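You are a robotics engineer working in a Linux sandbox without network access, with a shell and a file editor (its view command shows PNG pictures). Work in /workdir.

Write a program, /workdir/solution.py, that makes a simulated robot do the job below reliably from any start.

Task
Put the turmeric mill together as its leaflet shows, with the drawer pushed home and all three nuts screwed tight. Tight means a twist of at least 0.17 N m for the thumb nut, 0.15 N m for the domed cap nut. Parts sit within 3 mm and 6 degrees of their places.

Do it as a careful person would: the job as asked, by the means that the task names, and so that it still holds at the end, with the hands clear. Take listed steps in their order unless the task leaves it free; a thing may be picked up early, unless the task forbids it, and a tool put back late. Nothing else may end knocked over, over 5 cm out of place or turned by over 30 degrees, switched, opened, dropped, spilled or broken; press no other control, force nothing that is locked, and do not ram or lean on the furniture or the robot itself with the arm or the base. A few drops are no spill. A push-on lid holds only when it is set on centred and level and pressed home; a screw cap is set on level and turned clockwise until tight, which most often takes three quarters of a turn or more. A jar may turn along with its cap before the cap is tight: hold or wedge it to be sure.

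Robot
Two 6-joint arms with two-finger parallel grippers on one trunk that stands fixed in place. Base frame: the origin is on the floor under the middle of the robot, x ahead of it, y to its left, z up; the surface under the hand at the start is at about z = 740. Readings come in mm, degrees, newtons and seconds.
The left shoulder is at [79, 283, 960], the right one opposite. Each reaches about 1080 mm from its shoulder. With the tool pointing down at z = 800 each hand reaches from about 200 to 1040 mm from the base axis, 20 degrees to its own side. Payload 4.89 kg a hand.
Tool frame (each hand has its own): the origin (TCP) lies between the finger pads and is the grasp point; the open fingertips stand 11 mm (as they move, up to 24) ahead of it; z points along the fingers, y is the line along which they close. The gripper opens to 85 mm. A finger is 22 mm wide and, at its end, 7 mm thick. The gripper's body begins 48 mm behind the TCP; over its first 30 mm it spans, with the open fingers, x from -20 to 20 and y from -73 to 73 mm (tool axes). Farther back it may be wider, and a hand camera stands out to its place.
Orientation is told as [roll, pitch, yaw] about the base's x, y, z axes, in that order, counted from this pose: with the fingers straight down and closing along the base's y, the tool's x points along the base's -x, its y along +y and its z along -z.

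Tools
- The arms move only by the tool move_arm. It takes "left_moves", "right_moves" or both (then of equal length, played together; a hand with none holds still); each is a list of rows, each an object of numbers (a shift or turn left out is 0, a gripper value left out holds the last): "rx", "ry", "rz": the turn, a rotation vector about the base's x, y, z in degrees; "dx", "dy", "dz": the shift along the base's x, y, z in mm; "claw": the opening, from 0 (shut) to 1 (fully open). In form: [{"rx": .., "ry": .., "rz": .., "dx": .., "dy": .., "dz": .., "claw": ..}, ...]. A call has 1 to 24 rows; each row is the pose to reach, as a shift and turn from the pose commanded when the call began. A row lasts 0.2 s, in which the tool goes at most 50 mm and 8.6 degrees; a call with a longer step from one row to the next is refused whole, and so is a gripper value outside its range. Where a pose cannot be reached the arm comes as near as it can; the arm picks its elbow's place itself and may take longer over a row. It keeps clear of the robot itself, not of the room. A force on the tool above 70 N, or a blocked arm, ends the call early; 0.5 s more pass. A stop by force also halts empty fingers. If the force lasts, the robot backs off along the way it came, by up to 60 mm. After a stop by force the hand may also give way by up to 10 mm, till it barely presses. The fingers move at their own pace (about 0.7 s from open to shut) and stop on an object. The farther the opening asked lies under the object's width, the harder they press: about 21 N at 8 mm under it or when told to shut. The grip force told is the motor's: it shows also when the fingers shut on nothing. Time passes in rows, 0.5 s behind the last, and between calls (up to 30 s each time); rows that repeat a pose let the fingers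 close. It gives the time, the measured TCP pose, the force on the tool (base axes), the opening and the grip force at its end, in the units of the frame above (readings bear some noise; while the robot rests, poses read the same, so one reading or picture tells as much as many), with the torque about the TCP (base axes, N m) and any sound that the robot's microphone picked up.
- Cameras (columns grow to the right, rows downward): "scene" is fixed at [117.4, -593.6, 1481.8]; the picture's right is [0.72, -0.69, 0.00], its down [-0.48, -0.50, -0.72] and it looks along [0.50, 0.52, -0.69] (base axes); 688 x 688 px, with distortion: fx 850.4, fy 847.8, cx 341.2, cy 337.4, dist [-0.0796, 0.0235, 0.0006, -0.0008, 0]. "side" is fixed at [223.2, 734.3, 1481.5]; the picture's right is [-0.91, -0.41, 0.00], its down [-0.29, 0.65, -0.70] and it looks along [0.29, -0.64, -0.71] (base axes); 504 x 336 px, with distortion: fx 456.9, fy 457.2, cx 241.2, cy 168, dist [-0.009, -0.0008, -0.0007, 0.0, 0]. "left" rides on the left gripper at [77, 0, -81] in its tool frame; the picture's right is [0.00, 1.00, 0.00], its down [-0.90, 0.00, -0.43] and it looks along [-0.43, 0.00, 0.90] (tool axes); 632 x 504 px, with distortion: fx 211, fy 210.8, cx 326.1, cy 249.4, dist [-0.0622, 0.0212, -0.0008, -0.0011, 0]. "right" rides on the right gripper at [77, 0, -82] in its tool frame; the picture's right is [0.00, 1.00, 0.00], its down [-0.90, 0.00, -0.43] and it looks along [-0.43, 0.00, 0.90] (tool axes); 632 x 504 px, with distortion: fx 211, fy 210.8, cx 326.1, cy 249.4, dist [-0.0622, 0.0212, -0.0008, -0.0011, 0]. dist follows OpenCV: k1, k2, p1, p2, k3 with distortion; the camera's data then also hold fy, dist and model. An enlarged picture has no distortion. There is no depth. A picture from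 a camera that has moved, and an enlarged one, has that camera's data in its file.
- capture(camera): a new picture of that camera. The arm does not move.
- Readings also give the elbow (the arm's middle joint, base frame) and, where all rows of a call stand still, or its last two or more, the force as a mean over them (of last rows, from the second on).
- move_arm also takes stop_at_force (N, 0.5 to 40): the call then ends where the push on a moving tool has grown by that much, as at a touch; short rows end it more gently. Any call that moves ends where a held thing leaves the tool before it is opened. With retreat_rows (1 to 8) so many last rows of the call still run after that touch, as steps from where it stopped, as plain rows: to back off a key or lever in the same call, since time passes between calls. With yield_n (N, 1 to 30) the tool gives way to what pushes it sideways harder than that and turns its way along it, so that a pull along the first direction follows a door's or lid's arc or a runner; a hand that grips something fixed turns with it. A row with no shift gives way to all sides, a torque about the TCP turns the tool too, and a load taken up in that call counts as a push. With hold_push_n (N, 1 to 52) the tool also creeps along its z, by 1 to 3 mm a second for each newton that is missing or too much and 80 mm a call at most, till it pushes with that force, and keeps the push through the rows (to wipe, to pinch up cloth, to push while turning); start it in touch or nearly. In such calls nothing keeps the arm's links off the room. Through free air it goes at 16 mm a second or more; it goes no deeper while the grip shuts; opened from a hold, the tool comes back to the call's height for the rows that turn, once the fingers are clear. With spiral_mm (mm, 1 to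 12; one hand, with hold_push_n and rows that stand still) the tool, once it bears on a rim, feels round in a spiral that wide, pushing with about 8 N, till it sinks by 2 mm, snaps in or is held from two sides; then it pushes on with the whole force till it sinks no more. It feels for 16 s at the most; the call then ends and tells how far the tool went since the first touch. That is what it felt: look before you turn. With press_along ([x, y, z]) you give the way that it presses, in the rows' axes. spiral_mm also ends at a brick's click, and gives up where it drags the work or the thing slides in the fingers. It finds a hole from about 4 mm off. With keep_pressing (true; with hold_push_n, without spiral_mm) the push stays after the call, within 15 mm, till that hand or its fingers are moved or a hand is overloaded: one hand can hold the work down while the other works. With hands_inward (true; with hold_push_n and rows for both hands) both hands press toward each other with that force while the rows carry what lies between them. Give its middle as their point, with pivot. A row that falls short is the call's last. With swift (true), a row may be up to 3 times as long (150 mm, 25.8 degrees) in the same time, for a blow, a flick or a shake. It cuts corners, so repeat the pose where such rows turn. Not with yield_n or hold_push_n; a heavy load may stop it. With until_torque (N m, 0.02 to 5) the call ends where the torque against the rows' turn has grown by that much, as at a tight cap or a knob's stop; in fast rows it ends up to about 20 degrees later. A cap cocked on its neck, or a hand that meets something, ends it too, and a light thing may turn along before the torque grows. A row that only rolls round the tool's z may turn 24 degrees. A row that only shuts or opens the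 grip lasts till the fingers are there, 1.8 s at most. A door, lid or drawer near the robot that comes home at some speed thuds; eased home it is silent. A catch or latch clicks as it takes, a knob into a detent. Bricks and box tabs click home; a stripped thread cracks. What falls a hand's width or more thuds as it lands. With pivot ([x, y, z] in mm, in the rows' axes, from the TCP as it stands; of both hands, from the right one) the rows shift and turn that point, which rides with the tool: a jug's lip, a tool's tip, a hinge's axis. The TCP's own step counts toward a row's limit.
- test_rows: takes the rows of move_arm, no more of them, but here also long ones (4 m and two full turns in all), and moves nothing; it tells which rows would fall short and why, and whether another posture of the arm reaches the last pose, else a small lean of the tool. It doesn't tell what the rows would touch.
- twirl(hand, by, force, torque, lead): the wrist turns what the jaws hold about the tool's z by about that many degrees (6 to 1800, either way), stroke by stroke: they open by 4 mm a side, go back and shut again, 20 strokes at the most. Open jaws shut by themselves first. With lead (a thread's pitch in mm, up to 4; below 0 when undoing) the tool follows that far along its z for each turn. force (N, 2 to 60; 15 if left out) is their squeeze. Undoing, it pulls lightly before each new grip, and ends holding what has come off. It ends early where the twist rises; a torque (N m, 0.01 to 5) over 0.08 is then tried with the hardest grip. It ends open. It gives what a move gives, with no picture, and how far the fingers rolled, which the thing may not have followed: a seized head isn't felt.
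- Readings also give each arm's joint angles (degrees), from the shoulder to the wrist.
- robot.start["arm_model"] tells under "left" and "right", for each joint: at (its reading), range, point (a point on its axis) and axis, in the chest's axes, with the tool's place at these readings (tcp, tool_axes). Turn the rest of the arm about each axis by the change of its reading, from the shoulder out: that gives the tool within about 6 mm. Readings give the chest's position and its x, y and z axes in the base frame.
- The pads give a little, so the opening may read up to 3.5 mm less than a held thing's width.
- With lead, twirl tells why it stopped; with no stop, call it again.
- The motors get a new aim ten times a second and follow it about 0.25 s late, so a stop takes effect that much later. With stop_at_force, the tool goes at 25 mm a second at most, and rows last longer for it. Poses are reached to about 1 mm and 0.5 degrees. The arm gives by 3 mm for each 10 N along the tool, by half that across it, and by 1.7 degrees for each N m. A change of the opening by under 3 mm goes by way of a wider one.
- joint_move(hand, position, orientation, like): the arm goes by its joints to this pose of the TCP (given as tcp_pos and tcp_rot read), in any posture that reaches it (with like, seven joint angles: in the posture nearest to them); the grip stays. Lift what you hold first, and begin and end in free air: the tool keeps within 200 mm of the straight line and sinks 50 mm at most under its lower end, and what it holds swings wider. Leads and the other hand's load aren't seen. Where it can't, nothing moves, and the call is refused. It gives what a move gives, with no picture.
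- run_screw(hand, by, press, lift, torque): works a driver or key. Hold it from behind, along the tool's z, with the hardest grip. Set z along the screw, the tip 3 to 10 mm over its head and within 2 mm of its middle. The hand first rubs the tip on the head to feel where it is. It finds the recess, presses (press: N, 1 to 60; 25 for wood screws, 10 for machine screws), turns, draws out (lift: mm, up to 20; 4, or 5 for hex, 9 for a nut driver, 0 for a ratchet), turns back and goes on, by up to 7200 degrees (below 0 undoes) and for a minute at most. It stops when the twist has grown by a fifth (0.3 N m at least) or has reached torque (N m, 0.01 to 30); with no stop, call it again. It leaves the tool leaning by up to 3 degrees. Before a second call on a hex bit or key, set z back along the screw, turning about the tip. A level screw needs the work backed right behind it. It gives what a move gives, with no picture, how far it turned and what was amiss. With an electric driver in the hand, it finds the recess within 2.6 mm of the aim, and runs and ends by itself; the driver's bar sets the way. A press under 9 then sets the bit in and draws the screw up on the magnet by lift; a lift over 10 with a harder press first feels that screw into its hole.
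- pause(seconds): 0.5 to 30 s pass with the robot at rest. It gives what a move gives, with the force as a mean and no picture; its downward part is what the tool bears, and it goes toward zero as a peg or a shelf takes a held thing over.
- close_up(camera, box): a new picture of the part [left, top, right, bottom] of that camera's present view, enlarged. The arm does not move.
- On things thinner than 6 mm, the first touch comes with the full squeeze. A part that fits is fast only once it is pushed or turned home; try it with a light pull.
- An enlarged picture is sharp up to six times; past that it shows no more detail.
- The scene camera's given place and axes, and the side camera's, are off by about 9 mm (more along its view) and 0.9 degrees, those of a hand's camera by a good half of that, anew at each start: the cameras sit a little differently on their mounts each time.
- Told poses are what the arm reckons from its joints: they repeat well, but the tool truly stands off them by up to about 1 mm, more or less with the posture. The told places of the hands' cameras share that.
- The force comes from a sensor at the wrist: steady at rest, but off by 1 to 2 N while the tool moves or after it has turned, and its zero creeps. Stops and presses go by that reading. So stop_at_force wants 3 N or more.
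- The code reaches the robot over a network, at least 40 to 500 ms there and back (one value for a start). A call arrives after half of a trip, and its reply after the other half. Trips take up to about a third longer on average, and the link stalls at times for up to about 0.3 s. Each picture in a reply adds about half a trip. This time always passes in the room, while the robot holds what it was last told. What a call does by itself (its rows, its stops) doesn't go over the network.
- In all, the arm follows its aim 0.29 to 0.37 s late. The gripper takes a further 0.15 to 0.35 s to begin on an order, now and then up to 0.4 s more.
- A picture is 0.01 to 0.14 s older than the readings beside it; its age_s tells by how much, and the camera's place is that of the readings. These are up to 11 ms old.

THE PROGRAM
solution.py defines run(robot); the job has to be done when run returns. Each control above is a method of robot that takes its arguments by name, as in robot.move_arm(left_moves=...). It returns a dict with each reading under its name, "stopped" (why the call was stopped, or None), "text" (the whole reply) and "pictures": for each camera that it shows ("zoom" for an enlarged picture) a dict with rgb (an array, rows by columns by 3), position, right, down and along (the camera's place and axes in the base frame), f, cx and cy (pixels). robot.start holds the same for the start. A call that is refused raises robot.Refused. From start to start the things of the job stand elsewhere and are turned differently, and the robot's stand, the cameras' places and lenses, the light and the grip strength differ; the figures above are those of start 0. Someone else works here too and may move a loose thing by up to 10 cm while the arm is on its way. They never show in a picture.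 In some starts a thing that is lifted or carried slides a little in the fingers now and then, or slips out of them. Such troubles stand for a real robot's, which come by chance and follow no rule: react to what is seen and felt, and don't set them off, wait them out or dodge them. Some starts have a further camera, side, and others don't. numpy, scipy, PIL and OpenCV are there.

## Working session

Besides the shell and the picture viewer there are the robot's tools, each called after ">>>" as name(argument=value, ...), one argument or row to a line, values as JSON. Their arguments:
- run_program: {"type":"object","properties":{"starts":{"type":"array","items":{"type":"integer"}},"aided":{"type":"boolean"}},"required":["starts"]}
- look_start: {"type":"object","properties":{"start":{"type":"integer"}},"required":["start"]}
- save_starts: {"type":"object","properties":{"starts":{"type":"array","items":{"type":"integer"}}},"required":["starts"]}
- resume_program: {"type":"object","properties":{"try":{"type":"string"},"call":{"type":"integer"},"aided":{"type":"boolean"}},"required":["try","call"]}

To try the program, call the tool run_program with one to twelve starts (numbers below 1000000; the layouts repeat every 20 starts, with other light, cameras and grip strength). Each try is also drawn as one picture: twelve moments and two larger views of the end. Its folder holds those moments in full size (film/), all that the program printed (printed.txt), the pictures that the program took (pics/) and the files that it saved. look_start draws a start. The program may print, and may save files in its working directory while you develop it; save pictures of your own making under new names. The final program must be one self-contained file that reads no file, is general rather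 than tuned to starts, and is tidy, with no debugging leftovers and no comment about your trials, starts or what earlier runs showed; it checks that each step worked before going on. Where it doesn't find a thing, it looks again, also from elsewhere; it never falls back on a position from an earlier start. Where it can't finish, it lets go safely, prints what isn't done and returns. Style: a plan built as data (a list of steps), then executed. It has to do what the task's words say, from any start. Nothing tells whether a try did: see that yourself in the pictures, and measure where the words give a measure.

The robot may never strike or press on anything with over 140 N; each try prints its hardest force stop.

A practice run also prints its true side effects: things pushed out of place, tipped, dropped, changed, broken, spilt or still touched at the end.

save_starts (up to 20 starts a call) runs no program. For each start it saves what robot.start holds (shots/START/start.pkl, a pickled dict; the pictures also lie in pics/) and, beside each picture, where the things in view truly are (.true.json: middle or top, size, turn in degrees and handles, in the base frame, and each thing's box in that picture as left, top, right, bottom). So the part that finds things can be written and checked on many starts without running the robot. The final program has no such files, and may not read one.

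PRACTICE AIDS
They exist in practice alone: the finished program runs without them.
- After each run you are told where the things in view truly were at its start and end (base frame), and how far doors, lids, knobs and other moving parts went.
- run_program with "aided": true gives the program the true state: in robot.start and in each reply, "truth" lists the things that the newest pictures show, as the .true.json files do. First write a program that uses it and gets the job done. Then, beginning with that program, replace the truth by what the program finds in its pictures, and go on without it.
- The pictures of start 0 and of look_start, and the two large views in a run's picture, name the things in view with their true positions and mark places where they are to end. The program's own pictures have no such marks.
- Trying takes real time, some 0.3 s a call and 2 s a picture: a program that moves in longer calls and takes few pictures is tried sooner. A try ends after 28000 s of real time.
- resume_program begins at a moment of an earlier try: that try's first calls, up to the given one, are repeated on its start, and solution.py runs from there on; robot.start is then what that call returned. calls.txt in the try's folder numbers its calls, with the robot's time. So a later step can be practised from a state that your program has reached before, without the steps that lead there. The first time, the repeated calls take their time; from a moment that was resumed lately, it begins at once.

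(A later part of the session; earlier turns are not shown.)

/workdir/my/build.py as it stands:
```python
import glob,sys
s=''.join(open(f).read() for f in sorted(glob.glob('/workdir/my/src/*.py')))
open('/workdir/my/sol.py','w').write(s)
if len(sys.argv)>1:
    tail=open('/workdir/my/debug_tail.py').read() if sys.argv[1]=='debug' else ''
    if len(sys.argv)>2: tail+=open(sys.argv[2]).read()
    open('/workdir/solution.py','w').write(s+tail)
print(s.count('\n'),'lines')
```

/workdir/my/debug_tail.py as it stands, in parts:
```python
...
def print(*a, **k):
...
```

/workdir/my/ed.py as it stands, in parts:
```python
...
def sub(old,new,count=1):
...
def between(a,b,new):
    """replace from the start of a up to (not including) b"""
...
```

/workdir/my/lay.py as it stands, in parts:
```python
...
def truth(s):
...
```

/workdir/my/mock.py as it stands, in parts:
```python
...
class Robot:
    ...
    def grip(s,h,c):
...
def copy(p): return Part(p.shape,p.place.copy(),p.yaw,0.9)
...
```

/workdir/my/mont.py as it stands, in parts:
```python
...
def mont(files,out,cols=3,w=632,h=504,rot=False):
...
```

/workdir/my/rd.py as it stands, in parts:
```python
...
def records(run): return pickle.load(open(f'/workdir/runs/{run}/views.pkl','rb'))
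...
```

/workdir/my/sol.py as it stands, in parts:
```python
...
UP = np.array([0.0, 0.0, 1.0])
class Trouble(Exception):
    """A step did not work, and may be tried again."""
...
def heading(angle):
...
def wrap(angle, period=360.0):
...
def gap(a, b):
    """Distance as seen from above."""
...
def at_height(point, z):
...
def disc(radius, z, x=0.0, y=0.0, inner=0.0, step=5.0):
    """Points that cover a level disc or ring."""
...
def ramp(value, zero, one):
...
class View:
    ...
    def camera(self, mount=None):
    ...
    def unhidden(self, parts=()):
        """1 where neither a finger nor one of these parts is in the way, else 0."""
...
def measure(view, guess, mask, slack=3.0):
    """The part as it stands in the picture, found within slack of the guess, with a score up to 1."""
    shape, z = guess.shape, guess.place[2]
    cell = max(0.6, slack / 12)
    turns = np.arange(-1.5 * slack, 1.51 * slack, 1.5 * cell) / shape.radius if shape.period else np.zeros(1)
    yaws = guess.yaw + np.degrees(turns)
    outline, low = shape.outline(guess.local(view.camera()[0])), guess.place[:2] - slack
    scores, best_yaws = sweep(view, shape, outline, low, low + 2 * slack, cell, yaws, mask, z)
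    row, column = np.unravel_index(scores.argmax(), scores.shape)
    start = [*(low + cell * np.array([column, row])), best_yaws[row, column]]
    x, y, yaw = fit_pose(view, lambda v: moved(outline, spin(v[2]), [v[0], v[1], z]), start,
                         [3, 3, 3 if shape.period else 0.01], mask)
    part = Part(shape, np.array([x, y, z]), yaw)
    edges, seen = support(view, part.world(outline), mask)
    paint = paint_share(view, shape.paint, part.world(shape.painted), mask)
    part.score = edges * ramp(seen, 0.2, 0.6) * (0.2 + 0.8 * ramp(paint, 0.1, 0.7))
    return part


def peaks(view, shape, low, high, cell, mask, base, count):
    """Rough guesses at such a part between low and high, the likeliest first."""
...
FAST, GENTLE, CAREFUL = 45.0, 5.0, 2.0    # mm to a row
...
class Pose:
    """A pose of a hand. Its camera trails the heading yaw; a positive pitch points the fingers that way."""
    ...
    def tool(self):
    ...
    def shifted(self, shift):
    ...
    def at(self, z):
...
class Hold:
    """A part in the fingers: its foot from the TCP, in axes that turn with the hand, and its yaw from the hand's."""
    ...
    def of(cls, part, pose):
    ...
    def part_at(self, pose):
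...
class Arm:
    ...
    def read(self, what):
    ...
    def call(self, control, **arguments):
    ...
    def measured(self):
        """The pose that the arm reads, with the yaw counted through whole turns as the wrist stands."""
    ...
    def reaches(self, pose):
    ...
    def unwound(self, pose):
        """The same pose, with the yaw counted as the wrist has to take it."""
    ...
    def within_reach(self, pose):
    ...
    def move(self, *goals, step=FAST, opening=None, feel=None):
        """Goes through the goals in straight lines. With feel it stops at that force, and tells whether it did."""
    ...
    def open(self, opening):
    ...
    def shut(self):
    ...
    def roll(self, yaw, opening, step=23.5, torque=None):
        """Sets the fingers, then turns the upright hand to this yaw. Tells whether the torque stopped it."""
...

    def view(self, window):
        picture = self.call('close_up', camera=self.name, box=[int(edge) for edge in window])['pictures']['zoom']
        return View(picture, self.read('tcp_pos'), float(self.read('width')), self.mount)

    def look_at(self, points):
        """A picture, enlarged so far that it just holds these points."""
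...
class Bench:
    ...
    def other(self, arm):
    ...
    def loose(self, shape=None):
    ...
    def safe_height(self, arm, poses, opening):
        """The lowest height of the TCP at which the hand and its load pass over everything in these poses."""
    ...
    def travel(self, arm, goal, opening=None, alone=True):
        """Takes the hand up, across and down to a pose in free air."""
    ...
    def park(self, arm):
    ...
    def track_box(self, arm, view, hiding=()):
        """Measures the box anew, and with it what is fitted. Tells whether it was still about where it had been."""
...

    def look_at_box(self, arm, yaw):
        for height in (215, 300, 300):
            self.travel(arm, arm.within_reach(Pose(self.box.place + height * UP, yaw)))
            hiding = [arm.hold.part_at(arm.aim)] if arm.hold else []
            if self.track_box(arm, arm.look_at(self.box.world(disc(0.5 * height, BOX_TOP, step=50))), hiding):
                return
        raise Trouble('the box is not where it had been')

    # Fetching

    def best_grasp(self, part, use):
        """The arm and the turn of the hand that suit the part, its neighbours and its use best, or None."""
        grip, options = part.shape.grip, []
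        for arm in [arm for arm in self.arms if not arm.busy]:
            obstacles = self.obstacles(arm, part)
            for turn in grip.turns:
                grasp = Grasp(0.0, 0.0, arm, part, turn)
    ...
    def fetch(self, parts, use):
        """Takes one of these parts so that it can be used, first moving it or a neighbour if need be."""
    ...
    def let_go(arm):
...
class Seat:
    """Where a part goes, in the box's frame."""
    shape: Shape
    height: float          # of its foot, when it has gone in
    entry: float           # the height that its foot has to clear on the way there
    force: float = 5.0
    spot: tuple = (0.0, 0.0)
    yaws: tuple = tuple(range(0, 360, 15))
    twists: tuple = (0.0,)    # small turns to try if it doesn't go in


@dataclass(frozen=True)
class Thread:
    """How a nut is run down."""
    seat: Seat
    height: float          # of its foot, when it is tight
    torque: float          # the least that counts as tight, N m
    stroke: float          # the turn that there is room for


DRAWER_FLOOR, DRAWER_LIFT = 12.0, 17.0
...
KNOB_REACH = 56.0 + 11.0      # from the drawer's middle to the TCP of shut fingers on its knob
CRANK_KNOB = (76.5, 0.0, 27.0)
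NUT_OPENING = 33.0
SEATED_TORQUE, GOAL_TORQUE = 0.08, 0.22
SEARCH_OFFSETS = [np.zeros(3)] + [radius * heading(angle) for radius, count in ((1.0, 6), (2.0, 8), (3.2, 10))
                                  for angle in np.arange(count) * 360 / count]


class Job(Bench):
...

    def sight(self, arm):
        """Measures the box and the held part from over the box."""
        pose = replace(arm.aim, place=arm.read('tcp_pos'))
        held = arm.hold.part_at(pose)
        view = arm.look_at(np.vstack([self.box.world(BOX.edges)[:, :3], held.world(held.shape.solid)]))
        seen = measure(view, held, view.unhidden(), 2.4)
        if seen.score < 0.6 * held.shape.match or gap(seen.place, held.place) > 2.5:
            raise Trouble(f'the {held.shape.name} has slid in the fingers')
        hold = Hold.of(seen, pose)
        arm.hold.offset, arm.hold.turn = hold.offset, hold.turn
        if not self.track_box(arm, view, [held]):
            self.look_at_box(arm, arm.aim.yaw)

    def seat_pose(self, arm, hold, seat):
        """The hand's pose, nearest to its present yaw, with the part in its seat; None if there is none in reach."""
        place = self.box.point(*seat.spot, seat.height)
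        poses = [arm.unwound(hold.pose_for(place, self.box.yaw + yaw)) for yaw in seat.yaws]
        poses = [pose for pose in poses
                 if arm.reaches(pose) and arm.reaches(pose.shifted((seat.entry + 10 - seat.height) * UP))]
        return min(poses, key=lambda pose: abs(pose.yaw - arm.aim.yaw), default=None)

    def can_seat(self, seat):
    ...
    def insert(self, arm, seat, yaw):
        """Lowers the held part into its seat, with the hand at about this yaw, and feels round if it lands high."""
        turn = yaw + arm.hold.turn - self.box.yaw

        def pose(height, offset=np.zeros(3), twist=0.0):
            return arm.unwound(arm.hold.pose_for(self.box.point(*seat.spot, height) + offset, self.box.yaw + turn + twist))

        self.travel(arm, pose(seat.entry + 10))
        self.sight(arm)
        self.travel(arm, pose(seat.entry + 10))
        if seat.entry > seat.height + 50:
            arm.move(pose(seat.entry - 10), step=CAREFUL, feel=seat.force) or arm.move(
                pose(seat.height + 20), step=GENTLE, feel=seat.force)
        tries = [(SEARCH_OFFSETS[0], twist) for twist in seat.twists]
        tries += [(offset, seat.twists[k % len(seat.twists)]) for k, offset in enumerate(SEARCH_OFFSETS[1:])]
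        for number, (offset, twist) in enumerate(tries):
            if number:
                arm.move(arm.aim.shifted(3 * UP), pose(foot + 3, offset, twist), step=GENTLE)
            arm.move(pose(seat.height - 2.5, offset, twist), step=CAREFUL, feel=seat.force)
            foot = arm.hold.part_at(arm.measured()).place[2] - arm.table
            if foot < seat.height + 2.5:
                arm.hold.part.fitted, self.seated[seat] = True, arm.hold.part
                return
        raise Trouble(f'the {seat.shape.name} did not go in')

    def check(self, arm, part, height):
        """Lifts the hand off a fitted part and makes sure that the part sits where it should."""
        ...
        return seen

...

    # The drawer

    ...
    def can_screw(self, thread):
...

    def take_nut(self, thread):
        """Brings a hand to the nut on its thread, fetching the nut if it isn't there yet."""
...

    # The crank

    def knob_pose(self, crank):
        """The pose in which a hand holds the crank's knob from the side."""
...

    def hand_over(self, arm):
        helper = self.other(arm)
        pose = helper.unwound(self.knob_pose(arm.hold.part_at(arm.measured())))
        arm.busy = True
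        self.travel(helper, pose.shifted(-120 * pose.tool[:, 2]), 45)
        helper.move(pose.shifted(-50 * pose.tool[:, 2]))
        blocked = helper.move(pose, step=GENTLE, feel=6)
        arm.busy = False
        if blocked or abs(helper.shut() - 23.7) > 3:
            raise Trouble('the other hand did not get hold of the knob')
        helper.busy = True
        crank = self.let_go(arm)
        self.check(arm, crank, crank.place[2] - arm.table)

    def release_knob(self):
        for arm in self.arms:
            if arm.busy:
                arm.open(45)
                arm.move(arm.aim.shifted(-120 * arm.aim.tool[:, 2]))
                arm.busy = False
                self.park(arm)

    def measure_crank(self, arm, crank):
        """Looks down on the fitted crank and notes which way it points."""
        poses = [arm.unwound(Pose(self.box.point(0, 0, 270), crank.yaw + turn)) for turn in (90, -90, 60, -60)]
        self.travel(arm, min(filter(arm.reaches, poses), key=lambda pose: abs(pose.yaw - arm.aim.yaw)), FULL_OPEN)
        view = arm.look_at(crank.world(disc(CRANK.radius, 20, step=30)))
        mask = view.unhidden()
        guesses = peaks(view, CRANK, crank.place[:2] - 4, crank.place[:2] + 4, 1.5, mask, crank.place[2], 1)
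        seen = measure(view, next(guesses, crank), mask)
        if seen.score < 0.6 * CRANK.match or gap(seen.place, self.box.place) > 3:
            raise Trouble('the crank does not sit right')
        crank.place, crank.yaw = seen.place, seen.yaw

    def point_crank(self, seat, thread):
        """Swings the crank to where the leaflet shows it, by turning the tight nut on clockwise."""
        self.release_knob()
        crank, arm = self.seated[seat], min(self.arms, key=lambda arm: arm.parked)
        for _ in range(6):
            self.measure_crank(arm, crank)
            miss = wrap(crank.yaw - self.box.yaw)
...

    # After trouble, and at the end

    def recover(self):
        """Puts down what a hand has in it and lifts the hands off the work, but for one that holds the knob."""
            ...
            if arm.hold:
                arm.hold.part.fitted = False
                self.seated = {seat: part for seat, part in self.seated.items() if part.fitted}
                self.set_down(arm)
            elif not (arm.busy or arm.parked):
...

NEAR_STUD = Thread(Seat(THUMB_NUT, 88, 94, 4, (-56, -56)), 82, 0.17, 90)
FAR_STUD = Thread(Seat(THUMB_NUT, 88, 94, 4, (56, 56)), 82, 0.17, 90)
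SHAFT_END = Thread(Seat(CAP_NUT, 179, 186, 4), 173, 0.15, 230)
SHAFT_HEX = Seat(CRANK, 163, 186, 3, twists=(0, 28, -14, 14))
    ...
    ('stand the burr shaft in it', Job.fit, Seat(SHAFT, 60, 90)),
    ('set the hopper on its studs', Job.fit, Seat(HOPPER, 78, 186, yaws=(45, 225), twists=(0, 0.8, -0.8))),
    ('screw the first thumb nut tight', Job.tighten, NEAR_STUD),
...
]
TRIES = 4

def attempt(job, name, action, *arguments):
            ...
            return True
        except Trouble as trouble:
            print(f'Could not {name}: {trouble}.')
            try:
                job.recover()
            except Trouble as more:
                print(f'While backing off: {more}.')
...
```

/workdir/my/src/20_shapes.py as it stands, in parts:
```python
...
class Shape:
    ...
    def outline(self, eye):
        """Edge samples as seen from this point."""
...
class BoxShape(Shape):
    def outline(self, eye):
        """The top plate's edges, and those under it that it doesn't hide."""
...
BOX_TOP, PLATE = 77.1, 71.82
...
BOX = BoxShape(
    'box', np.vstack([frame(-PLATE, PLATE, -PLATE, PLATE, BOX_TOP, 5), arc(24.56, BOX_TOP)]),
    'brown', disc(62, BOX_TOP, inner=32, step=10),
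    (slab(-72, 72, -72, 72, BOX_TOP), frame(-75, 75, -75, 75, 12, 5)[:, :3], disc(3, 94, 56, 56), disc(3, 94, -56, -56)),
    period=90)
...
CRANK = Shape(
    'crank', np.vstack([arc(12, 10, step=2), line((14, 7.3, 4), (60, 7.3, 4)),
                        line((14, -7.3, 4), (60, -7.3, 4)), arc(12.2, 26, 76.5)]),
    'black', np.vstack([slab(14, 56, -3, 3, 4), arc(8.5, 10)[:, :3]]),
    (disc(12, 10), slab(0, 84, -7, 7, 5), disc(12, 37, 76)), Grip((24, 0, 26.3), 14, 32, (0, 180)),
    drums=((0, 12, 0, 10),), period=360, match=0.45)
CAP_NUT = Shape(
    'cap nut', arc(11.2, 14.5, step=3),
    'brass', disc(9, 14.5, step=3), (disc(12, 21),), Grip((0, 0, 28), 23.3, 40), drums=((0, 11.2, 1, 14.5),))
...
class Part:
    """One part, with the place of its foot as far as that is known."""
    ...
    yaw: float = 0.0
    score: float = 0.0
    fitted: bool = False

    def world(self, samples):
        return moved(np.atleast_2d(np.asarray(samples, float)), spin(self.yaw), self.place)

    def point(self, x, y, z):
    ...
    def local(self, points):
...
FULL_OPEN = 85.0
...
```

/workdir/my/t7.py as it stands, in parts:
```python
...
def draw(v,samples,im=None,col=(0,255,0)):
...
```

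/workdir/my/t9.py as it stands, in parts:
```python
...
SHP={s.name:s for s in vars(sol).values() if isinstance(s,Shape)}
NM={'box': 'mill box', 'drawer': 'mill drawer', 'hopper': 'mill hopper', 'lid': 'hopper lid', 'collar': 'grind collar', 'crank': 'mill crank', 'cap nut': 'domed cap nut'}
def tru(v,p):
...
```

```bash
cd /workdir/my; cat t7.py | head -30; python3 - <<'E'
from ed import *
sub("""    score: float = 0.0
    fitted""","""    score: float = 0.0     # how well it matched the picture
    clarity: float = 0.0   # the same, by its outline alone
    fitted""")
sub("""    part.score = edges * ramp(seen, 0.2, 0.6) * (0.2 + 0.8 * ramp(paint, 0.1, 0.7))
""","""    part.clarity = edges * ramp(seen, 0.2, 0.6)
    part.score = part.clarity * (0.2 + 0.8 * ramp(paint, 0.1, 0.7))
""")
E
python3 build.py
cat > t11.py <<'E'
from t9 import *
import collections
D=collections.defaultdict(list)
for run in sys.argv[1:]:
    for n in sorted({r[0] for r in records(run)}):
        v=view(run,n,False)
        for name,place,yaw,where in v.guesses:
            kind=where.split('<')[0] if 'lambda' not in where.split('<')[0] else where
            kind=[k for k in ('sight','check') if k in where]
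            if kind and name!='box':
                v=view(run,n); g=Part(SHP[name],place,yaw); p=measure(v,g,v.unhidden(),2.4); t=tru(v,p)
                tilt=min(x['tilt'] for x in v.truth.get(NM.get(name,name),[{'tilt':-1}]))
                D[kind[0],name].append(f"{p.clarity:.2f}/{gap(p.place,g.place):.1f}/{'-' if t is None else round(gap(p.place,t),1)}"+(f'T{tilt}' if tilt else ''))
for k in sorted(D): print(k,' '.join(D[k]))
E
python3 t11.py 015_start0 015_start1 015_start15 016_start2 016_start3 016_start6 016_start10 016_start13 016_start16
```

```text
from rd import *
from sol import *
from mont import mont
def draw(v,samples,im=None,col=(0,255,0)):
    im=v.rgb[:,:,::-1].copy() if im is None else im
    for u in v.project(samples): cv2.circle(im,tuple(np.round(u*8).astype(int)),8,col,-1,cv2.LINE_AA,3)
    return im
if __name__=='__main__':
  L=[]
  v=view('015_start1',66); im=draw(v,Part(BOX,np.array([605.9,-118,738.6]),-93.9).world(BOX.edges)); L.append(draw(v,Part(BOX,np.array([603.3,-117.8,738.6]),-93.9).world(BOX.edges),im,(0,0,255)))
  for r,c,a,b in(('015_start0',74,[729,121,738.7],[733.2,120.3,738.7]),('015_start1',147,[605.8,-117.8,798.8],[609.3,-117.8,798.8])):
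    v=view(r,c); im=None
    for p,col in((a,(0,255,0)),(b,(0,0,255))):
        P=Part(SHAFT,np.array(p),0); im=draw(v,P.world(SHAFT.outline(P.local(v.camera()[0]))),im,col)
    L.append(im)
  mont(L,'a.jpg',3)
1566 lines
('check', 'burr shaft') 0.74/1.1/1.0 0.73/0.1/0.3 0.72/0.6/0.1 0.74/0.3/0.3
('check', 'cap nut') 0.73/3.1/3.4 0.77/2.4/3.3 0.78/2.0/1.6 0.86/0.9/1.4 0.83/3.0/3.7 0.74/2.0/2.7 0.80/1.5/1.2 0.90/1.4/1.1 0.89/2.7/1.9 0.91/0.1/1.0
('check', 'collar') 0.86/0.8/0.5 0.90/0.5/0.6 0.86/0.4/0.3
('check', 'crank') 0.67/0.1/0.8 0.64/0.5/0.3 0.70/0.4/0.3
('check', 'hopper') 0.95/0.3/0.5 0.95/0.1/0.2 0.94/0.9/0.6
('check', 'lid') 0.76/1.1/0.7 0.82/0.5/0.7 0.82/0.6/0.3
('check', 'ring burr') 0.76/0.4/0.4 0.85/0.5/0.9 0.84/0.4/0.4 0.78/0.3/0.3 0.79/0.5/1.0 0.78/0.5/0.8
('check', 'thumb nut') 0.83/0.1/0.6 0.93/0.5/0.5 0.82/0.2/0.6 0.92/1.1/0.3 0.85/0.9/0.6 0.96/0.6/0.6
('sight', 'burr shaft') 0.59/3.0/1.3 0.58/0.5/3.6T1 0.61/3.2/1.0 0.52/2.0/4.1 0.57/0.8/0.1 0.50/2.2/2.6 0.50/0.6/4.6 0.49/2.9/5.8 0.61/2.8/1.2 0.68/0.3/0.6 0.60/0.4/0.1 0.63/0.1/0.5
('sight', 'cap nut') 0.91/0.2/1.1T1 0.94/0.2/1.0 0.98/0.2/1.1T1
('sight', 'collar') 0.90/0.5/0.9 0.94/0.1/0.4 0.92/0.1/0.4
('sight', 'crank') 0.65/0.3/0.5 0.70/0.2/0.6 0.72/0.1/0.6
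('sight', 'drawer') 0.77/0.1/0.6 0.73/0.8/0.8 0.69/0.1/0.4 0.76/0.4/0.7 0.85/0.6/0.8 0.94/0.4/0.1 0.93/0.4/0.7 0.87/0.7/0.8 0.61/1.5/1.0 0.53/2.3/3.4T3 0.82/0.2/1.0 0.87/0.5/1.3 0.89/0.1/1.4 0.77/0.5/0.7 0.74/0.3/0.3 0.77/0.2/0.5 0.79/0.1/0.9 0.74/0.4/0.3
('sight', 'hopper') 0.91/0.5/0.3 0.88/0.5/0.5 0.87/0.0/0.4 0.86/0.2/0.4 0.78/0.3/0.5 0.78/0.6/0.4 0.82/0.5/0.3
('sight', 'lid') 0.95/0.7/0.3 0.91/0.0/0.9 0.96/0.6/0.9T1
('sight', 'ring burr') 0.83/0.5/0.1 0.86/0.3/0.9 0.80/0.3/0.3 0.96/0.4/0.6 0.86/0.3/0.7 0.86/0.5/1.5 0.85/0.5/0.5
('sight', 'thumb nut') 0.93/0.1/0.6 0.99/0.3/0.5 0.95/0.3/0.6 1.00/0.2/0.3 0.95/0.5/0.6 0.97/0.4/0.4
```

```bash
cd /workdir/my; python3 - <<'E'
from ed import *
# ---- shapes
sub("""    fitted: bool = False

    def world""","""    fitted: bool = False
    slides: int = 0        # how often it has seemed to slide in the fingers

    def world""")
# ---- arm
sub("""    def view(self, window):""",'''    def twist(self, readings=1):
        """The torque about the upright that the wrist feels, as the mean of so many readings."""
        more = [self.call('pause', seconds=0.5)[f'{self.name}_ft_torque'][2] for _ in range(readings - 1)]
        return float(np.mean(more or self.read('ft_torque')[2]))

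    def view(self, window):''')
sub('''        more = [self.call('pause', seconds=0.5)[f'{self.name}_ft_torque'][2] for _ in range(readings - 1)]
        return float(np.mean(more or self.read('ft_torque')[2]))
''','''        twists = [self.read('ft_torque')[2]]
        while len(twists) < readings:
            self.call('pause', seconds=0.5)
            twists.append(self.read('ft_torque')[2])
        return float(np.mean(twists))
''')
# ---- bench
between("    def look_at_box(self, arm, yaw):","    # Fetching",'''    def look_at_box(self, arm, yaw):
        for height in (215, 300, 300):
            pose = arm.unwound(Pose(self.box.place + height * UP, yaw))
            self.travel(arm, arm.within_reach(pose.at(max(pose.place[2], self.safe_height(arm, [pose], None)))))
            hiding = [arm.hold.part_at(arm.aim)] if arm.hold else []
            if self.track_box(arm, arm.look_at(self.box.world(disc(0.5 * height, BOX_TOP, step=50))), hiding):
                return
        raise Trouble('the box is not where it had been')

''')
# ---- job
sub("""    force: float = 5.0
    spot""","""    force: float = 4.0
    spot""")
sub("""    twists: tuple = (0.0,)    # small turns to try if it doesn't go in
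""","""    twists: tuple = (0.0,)    # small turns to try if it doesn't go in
    blind: bool = False    # whether the part, in the hand, hides the box from the camera
""")
sub("""    stroke: float          # the turn that there is room for
""","""    stroke: float          # the turn that there is room for
    step: float            # the turn that adds a little to the twist, once the nut is down
""")
sub("""SEATED_TORQUE, GOAL_TORQUE = 0.08, 0.22
SEARCH_OFFSETS = [np.zeros(3)] + [radius * heading(angle) for radius, count in ((1.0, 6), (2.0, 8), (3.2, 10))
                                  for angle in np.arange(count) * 360 / count]
""","""SEATED_TORQUE, GOAL_TORQUE, TORQUE_NOISE = 0.09, 0.25, 0.02
MOST_TURNS = 30
SEARCH_OFFSETS = [np.zeros(3)] + [radius * heading(angle) for radius, count in ((1.1, 6), (2.2, 8))
                                  for angle in np.arange(count) * 360 / count]
""")
between("    def sight(self, arm):","    def seat_pose",'''    def sight(self, arm, blind=False):
        """Measures the held part and the box from over the box."""
        pose = replace(arm.aim, place=arm.read('tcp_pos'))
        part, held = arm.hold.part, arm.hold.part_at(pose)
        view = arm.look_at(np.vstack([self.box.world(BOX.edges)[:, :3], held.world(held.shape.solid)]))
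        seen = measure(view, held, view.unhidden(), 2.4)
        if seen.clarity < 0.35 or gap(seen.place, held.place) > min(1.6 + 0.5 * part.slides, 2.6):
            part.slides += 1
            raise Trouble(f'the {part.shape.name} has slid in the fingers')
        arm.hold = replace(Hold.of(seen, pose), part=part)
        if not (blind or self.track_box(arm, view, [held])):
            self.look_at_box(arm, arm.aim.yaw)

''')
sub("""        self.sight(arm)
        self.travel(arm, pose(seat.entry + 10))""","""        self.sight(arm, seat.blind)
        self.travel(arm, pose(seat.entry + 10))""")
sub("""            arm.move(pose(seat.height - 2.5, offset, twist), step=CAREFUL, feel=seat.force)
""","""            arm.move(pose(seat.height - 2.5, offset, twist), step=CAREFUL / (2 if number else 1), feel=seat.force)
""")
between("    def check(self, arm, part, height):","    # The drawer",'''    def sits(self, arm, part, height):
        """Lifts the hand off a fitted part, and tells whether the part is seen where it should be."""
        part.place[2] = arm.table + height
        for lift in (55, 30):
            arm.move(arm.aim.shifted(lift * UP))
            view = arm.look_at(part.world(np.vstack([part.shape.solid, part.shape.surround])))
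            seen = measure(view, part, view.unhidden(), 2.4)
            if seen.clarity > 0.4 and gap(seen.place, part.place) < 2.5:
                return True
        return False

    def unfit(self, part):
        part.fitted = False
        self.seated = {seat: other for seat, other in self.seated.items() if other is not part}

    def leave(self, arm, height):
        """Lets go of a part in its seat. If it then doesn't sit right, the hand takes it again."""
        pose, hold = arm.aim, arm.hold
        if self.sits(arm, self.let_go(arm), height):
            return
        self.unfit(hold.part)
        arm.move(pose, step=GENTLE, feel=4)
        if abs(arm.shut() - hold.part.shape.grip.width) < 4:
            arm.hold = hold
        else:
            hold.part.place = None
        raise Trouble(f'the {hold.part.shape.name} does not sit right')

    def fit(self, seat):
        parts, use = self.loose(seat.shape), self.can_seat(seat)
        if seat.blind:
            grasp = parts[0].place is not None and self.best_grasp(parts[0], use)
            self.look_at_box(grasp.arm if grasp else self.arms[0], 0)
        arm = self.fetch(parts, use)
        self.insert(arm, seat, self.seat_pose(arm, arm.hold, seat).yaw)
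        self.leave(arm, seat.height)

''')
between("    def take_nut(self, thread):","    # The crank",'''    def reach_nut(self, thread, back=0.0):
        """Sets open fingers round the nut on its thread, this far past the start of a stroke. Gives the arm."""
        use = self.can_screw(thread)
        arm = max((arm for arm in self.arms if not arm.busy), key=lambda arm: use(arm, None) - arm.parked)
        nut = self.seated[thread.seat]
        if arm.parked:
            self.look_at_box(arm, 0)
        pose = self.stroke(arm, thread)[0]
        pose = Pose(at_height(nut.place, pose.place[2]), pose.yaw - back)
        self.travel(arm, pose.shifted(50 * UP), NUT_OPENING)
        if arm.move(pose, step=GENTLE, feel=5):
            raise Trouble(f'the fingers did not get round the {nut.shape.name}')
        return arm

    def tighten(self, thread):
        """Puts a nut on and runs it down stroke by stroke, till the wrist feels the twist that counts as tight."""
        if thread.seat in self.seated:
            arm = self.reach_nut(thread)
        else:
            arm = self.fetch(self.loose(thread.seat.shape), self.can_screw(thread))
            self.insert(arm, thread.seat, self.stroke(arm, thread)[0].yaw)
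            arm.hold.part.place = arm.hold.part_at(arm.aim).place
        nut, (start, stroke) = self.seated[thread.seat], self.stroke(arm, thread)
        start = replace(start, place=at_height(nut.place, start.place[2]))

        def go_back():
            arm.roll(start.yaw, NUT_OPENING)
            if np.linalg.norm(arm.aim.place - start.place) > 0.4:
                arm.move(start, step=CAREFUL)

        twist, drifts = 0.0, [SEATED_TORQUE]    # the sensor's zero drifts as the wrist turns
        for _ in range(int(MOST_TURNS * 360 / stroke)):
            zero = arm.twist()
            down = arm.roll(start.yaw - stroke, 0, torque=SEATED_TORQUE + max(np.median(drifts[-5:]), 0))
            if abs(arm.opening - nut.shape.grip.width) > 2.5:
                raise Trouble(f'the {nut.shape.name} is not between the fingers')
            drifts += [] if down else [arm.twist() - zero]
            go_back()
            if down:
                twist = self.wrench(arm, thread, stroke)
                if twist > thread.torque + TORQUE_NOISE:
                    break
                go_back()
        else:
            raise Trouble(f'the {nut.shape.name} did not come tight')
        if not self.sits(arm, nut, thread.height):
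            raise Trouble(f'the {nut.shape.name} is not all the way down')

    @staticmethod
    def wrench(arm, thread, stroke):
        """Turns a nut on in small steps, till it is well tight or the fingers slip. Gives the greatest twist."""
        twists = [arm.twist(3)]
        for turned in np.arange(thread.step, stroke, thread.step):
            arm.roll(arm.aim.yaw - thread.step, 0)
            twists.append(arm.twist())
            gain = twists[-1] - twists[0]
            if gain > GOAL_TORQUE or twists[-1] < max(twists) - 0.07 or (turned > 45 and gain < 0.05):
                break
        arm.open(NUT_OPENING)
        return float(max(twists - np.linspace(twists[0], arm.twist(3), len(twists))))

''')
between("    def hand_over(self, arm):","    # After trouble",'''    def hand_over(self, arm):
        helper = self.other(arm)
        crank = arm.hold.part_at(arm.measured())
        pose = helper.unwound(self.knob_pose(crank))
        arm.busy = True
        try:
            self.travel(helper, pose.shifted(-120 * pose.tool[:, 2]), KNOB_OPENING)
        finally:
            arm.busy, helper.busy = False, True
        try:
            helper.move(pose.shifted(-50 * pose.tool[:, 2]))
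            if helper.move(pose, step=GENTLE, feel=6) or abs(helper.shut() - KNOB_WIDTH) > 3:
                raise Trouble('the other hand did not get hold of the knob')
            self.leave(arm, crank.place[2] - arm.table)
        except Trouble:
            self.release_knob()
            raise

    def release_knob(self):
        for arm in self.arms:
            if arm.busy:
                arm.open(KNOB_OPENING)
                arm.move(arm.aim.shifted(-120 * arm.aim.tool[:, 2]))
                arm.busy = False
                self.park(arm)

    def measure_crank(self, arm, crank, nut):
        """Looks down on the fitted crank and notes which way it points."""
        poses = [arm.unwound(Pose(self.box.point(0, 0, 290), crank.yaw + turn)) for turn in (90, -90, 120, -120, 180, 0)]
        pose = min([pose for pose in poses if arm.reaches(pose)][:2], key=lambda pose: abs(pose.yaw - arm.aim.yaw))
        self.travel(arm, pose, FULL_OPEN)
        view = arm.look_at(crank.world(disc(CRANK.radius, 20, step=30)))
        mask = view.unhidden([nut])
        guesses = peaks(view, CRANK, crank.place[:2] - 2, crank.place[:2] + 2, 1.0, mask, crank.place[2], 1)
        seen = measure(view, replace(next(guesses, crank), place=crank.place), mask, 1.8)
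        if seen.score < 0.6 * CRANK.match or gap(seen.place, crank.place) > 3:
            raise Trouble('the crank does not sit right')
        crank.yaw = seen.yaw

    def point_crank(self, seat, thread):
        """Swings the crank, which turns freely with the shaft and the tight nut, to where the leaflet shows it."""
        self.release_knob()
        crank, arm = self.seated[seat], min(self.arms, key=lambda arm: arm.parked)
        for _ in range(6):
            self.measure_crank(arm, crank, self.seated[thread.seat])
            miss = wrap(crank.yaw - self.box.yaw)
            if abs(miss) < 2:
                return
            stroke = self.stroke(arm, thread)[1]
            swing = float(np.clip(miss, -stroke, stroke))
            arm = self.reach_nut(thread, (stroke - swing) / 2)
            arm.roll(arm.aim.yaw - swing, 0, max(abs(swing) / 20, 4.0))
            arm.open(NUT_OPENING)
            crank.yaw -= swing
        raise Trouble('the crank does not point the right way')

''')
sub("""                arm.hold.part.fitted = False
                self.seated = {seat: part for seat, part in self.seated.items() if part.fitted}
""","""                self.unfit(arm.hold.part)
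""")
sub("""CRANK_KNOB = (76.5, 0.0, 27.0)
""","""CRANK_KNOB, KNOB_WIDTH, KNOB_OPENING = (76.5, 0.0, 27.0), 23.7, 45.0
""")
sub("(-56, -56)), 82, 0.17, 90)","(-56, -56)), 82, 0.17, 90, 4)")
sub("(56, 56)), 82, 0.17, 90)","(56, 56)), 82, 0.17, 90, 4)")
sub("173, 0.15, 230)","173, 0.15, 230, 9)")
sub("twists=(0, 0.8, -0.8))","twists=(0, 0.8, -0.8), blind=True)")
sub("""        except Trouble as trouble:
            print(f'Could not {name}: {trouble}.')
            try:
                job.recover()
            except Trouble as more:""","""        except Exception as trouble:
            print(f'Could not {name}: {trouble}.')
            try:
                job.recover()
            except Exception as more:""")
sub("TRIES = 4","TRIES = 5")
E
python3 build.py; cat mock.py mock_extra.py
cat > t12.py <<'E'
from t9 import *
L=[]
for run,n in (('016_start2',437),('016_start6',436),('016_start16',392)):
    v=view(run,n); T=v.truth
    c=T['mill crank'][0]; cap=T['domed cap nut'][0]
    for off in ([0,0,0],[1,0,0],[0,1,0],[-1,-1,0]):
        crank=Part(CRANK,at_height(c['centre'],903)-38.5*heading(c['yaw'])+off,c['yaw']+20); nut=Part(CAP_NUT,at_height(cap['centre'],913)+off)
        mask=v.unhidden([nut])
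        g=next(peaks(v, CRANK, crank.place[:2] - 2, crank.place[:2] + 2, 1.0, mask, crank.place[2], 1),crank)
        s=measure(v,replace(g,place=crank.place),mask,1.8)
        print(run,c['yaw'],round(g.yaw,1),round(g.score,2),round(s.yaw,1),round(s.score,2),round(s.clarity,2),(s.place-crank.place).round(1))
    im=v.rgb[:,:,::-1].copy(); im[mask==0]=(im[mask==0]*.6+[80,0,0]).astype(np.uint8)
    L.append(draw(v,s.world(CRANK.outline(s.local(v.camera()[0]))),im))
mont(L,'a.jpg',3)
E
python3 t12.py
```

```text
1617 lines
"""kinematic mock: python3 mock.py [-v] starts..."""
import sys,pickle,time,traceback,numpy as np
import sol
from sol import *
from lay import truth
SH={'mill box':BOX,'mill drawer':DRAWER,'ring burr':RING,'burr shaft':SHAFT,'mill hopper':HOPPER,'thumb nut':THUMB_NUT,'hopper lid':LID,'grind collar':COLLAR,'mill crank':CRANK,'domed cap nut':CAP_NUT}
def tpart(t):
    sh=SH[t['name']]; p=at_height(t['centre'],t['foot_top_z'][0]); y=t['yaw']
    if sh is CRANK: p=p-38.5*heading(y)
    if sh is HOPPER: y+=45
    return Part(sh,p,y)
FLOOR={'drawer':12,'ring burr':60,'burr shaft':60,'hopper':78,'thumb nut':88,'lid':123,'collar':149,'crank':163,'cap nut':179}
class Refused(Exception): pass
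V='-v' in sys.argv
class Robot:
    Refused=Refused
    def __init__(s,n):
        s.start=pickle.load(open(f'/workdir/shots/{n}/start.pkl','rb')); s.r={k:v for k,v in s.start.items() if k not in('pictures','arm_model')}
        T=truth(n); s.parts=[tpart(t) for t in T if t['name'] in SH]; s.box=[p for p in s.parts if p.shape is BOX][0]
        cl=[np.zeros((0,3))]
        for t in T:
            if t['name'] not in SH and t.get('size'):
                w,h,z=t['size']; P=slab(-w/2,w/2,-h/2,h/2,z,10)
                if 'leaf' in t['name']: P[:,2]=np.minimum(z,10+(P[:,1]+h/2)*2.6)
                if 'turnt' in t['name']: P=disc(106,20,step=10)
                cl.append(moved(P,spin(t['yaw']),at_height(t['centre'],740)))
        s.clutter=np.vstack(cl); s.clock=0; s.n=0; s.held={'left':None,'right':None}; s.turns={}; s.worst={}; s.step=''; s.picks=0
        s.pos={h:np.array(s.r[h+'_tcp_pos']) for h in s.held}; s.rot={h:Rotation.from_euler('xyz',s.r[h+'_tcp_rot'],degrees=True) for h in s.held}; s.yaw={h:0. for h in s.held}; s.w={h:85. for h in s.held}
    def pose(s,h): return Pose(s.pos[h],s.yaw[h],-s.rot[h].as_euler('xyz',degrees=True)[1])
    def reply(s,stopped=None):
        r={'stopped':stopped,'text':'','clock':s.clock}
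        for h in s.held:
            r[h+'_tcp_pos']=list(s.pos[h]); r[h+'_tcp_rot']=list(s.rot[h].as_euler('xyz',degrees=True)); r[h+'_width']=s.w[h]
            r[h+'_joint angles']=[0,0,0,0,0,0,s.yaw[h]*(1 if h=='left' else -1)]; r[h+'_ft_torque']=[0,0,0]; r[h+'_contact_force']=[0,0,0]; r[h+'_gripper_force']=21
        return r
    def floor(s,p):
        l=s.box.local(p.place)
        if p.shape is DRAWER: return 752 if abs(l[0])<5 and -100<l[1]<0 else 740
        if max(abs(l[:2]))<70: return 740+FLOOR[p.shape.name]-s.down(p)
        return 740
    def down(s,p): return min(6,s.turns.get(p,0)/360*(1 if p.shape is THUMB_NUT else .6))
    def note(s,key,v):
        if v<s.worst.get(key,(99,))[0]: s.worst[key]=(round(v,1),s.n)
    def grip(s,h,c):
        if c>0 or s.w[h]==0:
            if c*85>s.w[h]+.5 and s.held[h]:
                p=s.held[h].part; p.place[2]=s.floor(p); s.held[h]=None
                if V: print('   release',p.shape.name,p.place.round(),round(p.yaw))
            if not s.held[h]: s.w[h]=c*85
            return
        if s.held[h]: return
        for p in s.parts:
            if p.shape.grip and np.linalg.norm(p.point(*p.shape.grip.spot)-s.pos[h])<9:
                s.w[h]=p.shape.grip.width; s.held[h]=Hold.of(p,s.pose(h)); s.picks+=s.floor(p)==740
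                if V: print('   grip',h,p.shape.name,p.place.round(),'yaw',round(s.yaw[h]))
                return
            if p.shape is CRANK and np.linalg.norm(p.point(76,0,27)-s.pos[h])<20: s.w[h]=23.7; return
        s.w[h]=0
    def move_arm(s,left_moves=None,right_moves=None,stop_at_force=None,until_torque=None,**kw):
        s.n+=1; s.clock+=.8
        M={h:m for h,m in(('left',left_moves),('right',right_moves)) if m}
        p0=dict(s.pos); r0=dict(s.rot); N=len(list(M.values())[0]); assert 1<=N<=24
        for i in range(N):
            for h,m in M.items():
                row=m[i]; d=np.array([row.get(k,0) for k in('dx','dy','dz')]); rv=np.array([row.get(k,0) for k in('rx','ry','rz')])
                if 'claw' in row: assert 0<=row['claw']<=1
                p=p0[h]+d; R=Rotation.from_rotvec(rv,degrees=True)*r0[h]; dp=np.linalg.norm(p-s.pos[h]); dr=(R*s.rot[h].inv()).as_rotvec(degrees=True)
                roll=dp<1e-6 and np.linalg.norm(dr[:2])<.3
                if dp>50 or np.linalg.norm(dr)>(24 if roll else 8.6): raise Refused(f'step {dp} {dr}')
                s.clock+=max(.2,dp/25 if stop_at_force else 0)
                old=s.yaw[h]; s.pos[h]=p; s.rot[h]=R; s.yaw[h]+=wrap(R.as_euler('xyz',degrees=True)[2]-s.yaw[h])
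                if 'claw' in row: s.grip(h,row['claw'])
                A=JOB.arms[h=='right']; st,az,tw=A.posture(s.pose(h)); s.note(f'stretch',st); s.note('twist',175-abs(s.yaw[h]-az) if abs(s.pose(h).pitch)<1 else 175-abs(tw))
                H=s.held[h]; skip=[]
                if H:
                    q=H.part_at(s.pose(h)); pt=H.part; skip=[pt]
                    if pt.shape in(THUMB_NUT,CAP_NUT) and s.floor(pt)>800 and roll and until_torque:
                        s.turns[pt]=s.turns.get(pt,0)+old-s.yaw[h]; pt.place[2]=s.floor(pt); s.held[h]=Hold.of(pt,s.pose(h))
                        if s.down(pt)>=6: return s.reply('the torque grew by the amount asked')
                    else:
                        if pt.shape is CAP_NUT and s.down(pt)>=6:
                            [c for c in s.parts if c.shape is CRANK][0].yaw+=s.yaw[h]-old
                        pt.place,pt.yaw=q.place,q.yaw
                    f=s.floor(pt)
                    if pt.place[2]<f-.01 and stop_at_force and d[2]<0:
                        s.pos[h]=s.pos[h]+UP*(f-pt.place[2]); pt.place[2]=f; return s.reply('the force on the tool changed')
                elif s.w[h]==0:
                    D=[c for c in s.parts if c.shape is DRAWER][0]; l=s.box.local(s.pos[h]); ld=s.box.local(D.place); skip=[D]
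                    if l[2]<60 and abs(l[0])<10 and l[1]+67>ld[1]:
                        D.place=s.box.point(0,min(l[1]+67,-31),12)
                        if l[1]+67>-31: s.pos[h]=s.box.point(l[0],-98,l[2]); return s.reply('the force')
                po=s.pose(h); hp=moved(hand_points(round(s.w[h])),po.tool,po.place)
                for q in s.parts:
                    if q not in skip and gap(q.place,po.place)<260 and not(q.shape.grip and gap(q.point(*q.shape.grip.spot),po.place)<5):
                        if not (q.shape is CRANK and q.place[2]>800): s.note(f'{s.step[:14]}|hand-{q.shape.name}',clearance(hp,q.world(q.shape.solid)))
                        if H and s.floor(H.part)==740 and not(H.part.shape is DRAWER and q is s.box) and not (H.part.place[2]>800 and max(abs(s.box.local(q.place)[:2]))<70 and max(abs(s.box.local(H.part.place)[:2]))<70): s.note(f'{s.step[:14]}|held-{q.shape.name}',clearance(H.part.world(H.part.shape.solid*[1,1,0]),q.world(q.shape.solid)))
                s.note(f'{s.step[:14]}|hand-clutter',clearance(hp,s.clutter)); s.note('hand-table',hp[:,2].min()-740+4)
                o='left' if h=='right' else 'right'; oo=s.pose(o)
                if np.linalg.norm(oo.place-po.place)<400: s.note(f'{s.step[:14]}|hand-hand',cKDTree(moved(hand_points(round(s.w[o])),oo.tool,oo.place)).query(hp)[0].min())
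        return s.reply()
    def close_up(s,camera,box):
        s.n+=1; s.clock+=.4; assert box[2]>box[0]>=0 and box[3]>box[1]>=0 and box[2]<=632 and box[3]<=504,box
        ax=s.pose(camera).tool@CAMERA_AXES
        return {'stopped':None,'text':'','pictures':{'zoom':dict(rgb=np.zeros((504,632,3),np.uint8),f=400,cx=316,cy=252,right=ax[:,0],down=ax[:,1],along=ax[:,2])}}
    def pause(s,seconds): s.n+=1; s.clock+=seconds; return s.reply()
def copy(p): return Part(p.shape,p.place.copy(),p.yaw,0.9)
def measure(view,guess,mask,slack=3):
    p=min([p for p in R.parts if p.shape is guess.shape],key=lambda p:gap(p.place,guess.place)); q=copy(p); q.place[2]=guess.place[2]
    q.yaw=guess.yaw+wrap(p.yaw-guess.yaw,p.shape.period) if p.shape.period else guess.yaw
    if gap(p.place,guess.place)>slack*1.4 or abs(p.place[2]-guess.place[2])>4: q=copy(guess); q.score=0.05
    return q
def find_part(views,shape,others,base,near=None,reach=None):
    for p in R.parts:
        if p.shape is shape and not any(o.shape is shape and gap(o.place,p.place)<5 for o in others): return copy(p)
sol.measure=measure; sol.find_part=find_part; sol.find_box=lambda *a:Part(BOX,R.box.place.copy(),wrap(R.box.yaw,90),.9)
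sol.calibrate=lambda *a:(np.zeros(6),sol.find_box()); sol.support=lambda *a:(1,1); sol.map_clutter=lambda *a:R.clutter
sol.opening_contrast=lambda v,f:1. if abs(wrap(f.yaw-R.box.yaw))<10 else 0
sol.View.unhidden=lambda *a:None
exec(open('/workdir/my/mock_extra.py').read())
_att=sol.attempt
def att(job,name,*a):
    global JOB
    JOB=job; R.step=name; c=R.clock; t=time.process_time(); ok=_att(job,name,*a)
    if V: print(f'{name}: {R.clock-c:.0f}s cpu {time.process_time()-t:.1f} call {R.n}')
    return ok
sol.attempt=att
for n in [int(a) for a in sys.argv[1:] if a!='-v']:
    R=Robot(n); t=time.process_time(); print('==',n,end=' ')
    try: sol.run(R)
    except Exception: traceback.print_exc()
    print(f'   clock {R.clock:.0f} calls {R.n} picks {R.picks} cpu {time.process_time()-t:.0f}',{k:v for k,v in R.worst.items() if v[0]<4})
import os
if os.environ.get('G'):
    _bg=Bench.best_grasp
    def bg(s,p,u):
        g=_bg(s,p,u); print('    best_grasp',p.shape.name,p.place.round(),round(p.yaw),g and (g.arm.name,g.turn,round(g.room,1))); return g
    Bench.best_grasp=bg
sol.peaks=lambda v,sh,*a:iter([copy([p for p in R.parts if p.shape is sh][0])])
016_start2 90.0 89.3 0.44 90.3 0.23 0.23 [0.4 0.2 0. ]
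016_start2 90.0 89.3 0.44 90.2 0.26 0.26 [-0.6  0.2  0. ]
016_start2 90.0 89.3 0.44 89.9 0.24 0.24 [0.1 0.8 0. ]
016_start2 90.0 89.3 0.42 90.3 0.17 0.17 [1.4 1.2 0. ]
016_start6 90.0 90.9 0.4 89.9 0.27 0.27 [-0.1  0.2  0. ]
016_start6 90.0 90.9 0.4 90.5 0.25 0.25 [-0.6  0.7  0. ]
016_start6 90.0 92.5 0.4 90.0 0.26 0.26 [ 0.  -0.6  0. ]
016_start6 90.0 90.9 0.42 90.0 0.43 0.43 [1.  1.3 0. ]
016_start16 90.0 90.9 0.42 89.7 0.29 0.29 [-0.   0.1  0. ]
016_start16 90.0 90.9 0.41 89.8 0.24 0.24 [-0.8  0.2  0. ]
016_start16 90.0 90.9 0.41 89.6 0.32 0.32 [-0.  -0.8  0. ]
016_start16 90.0 90.9 0.41 89.6 0.39 0.39 [0.9 1.1 0. ]
```

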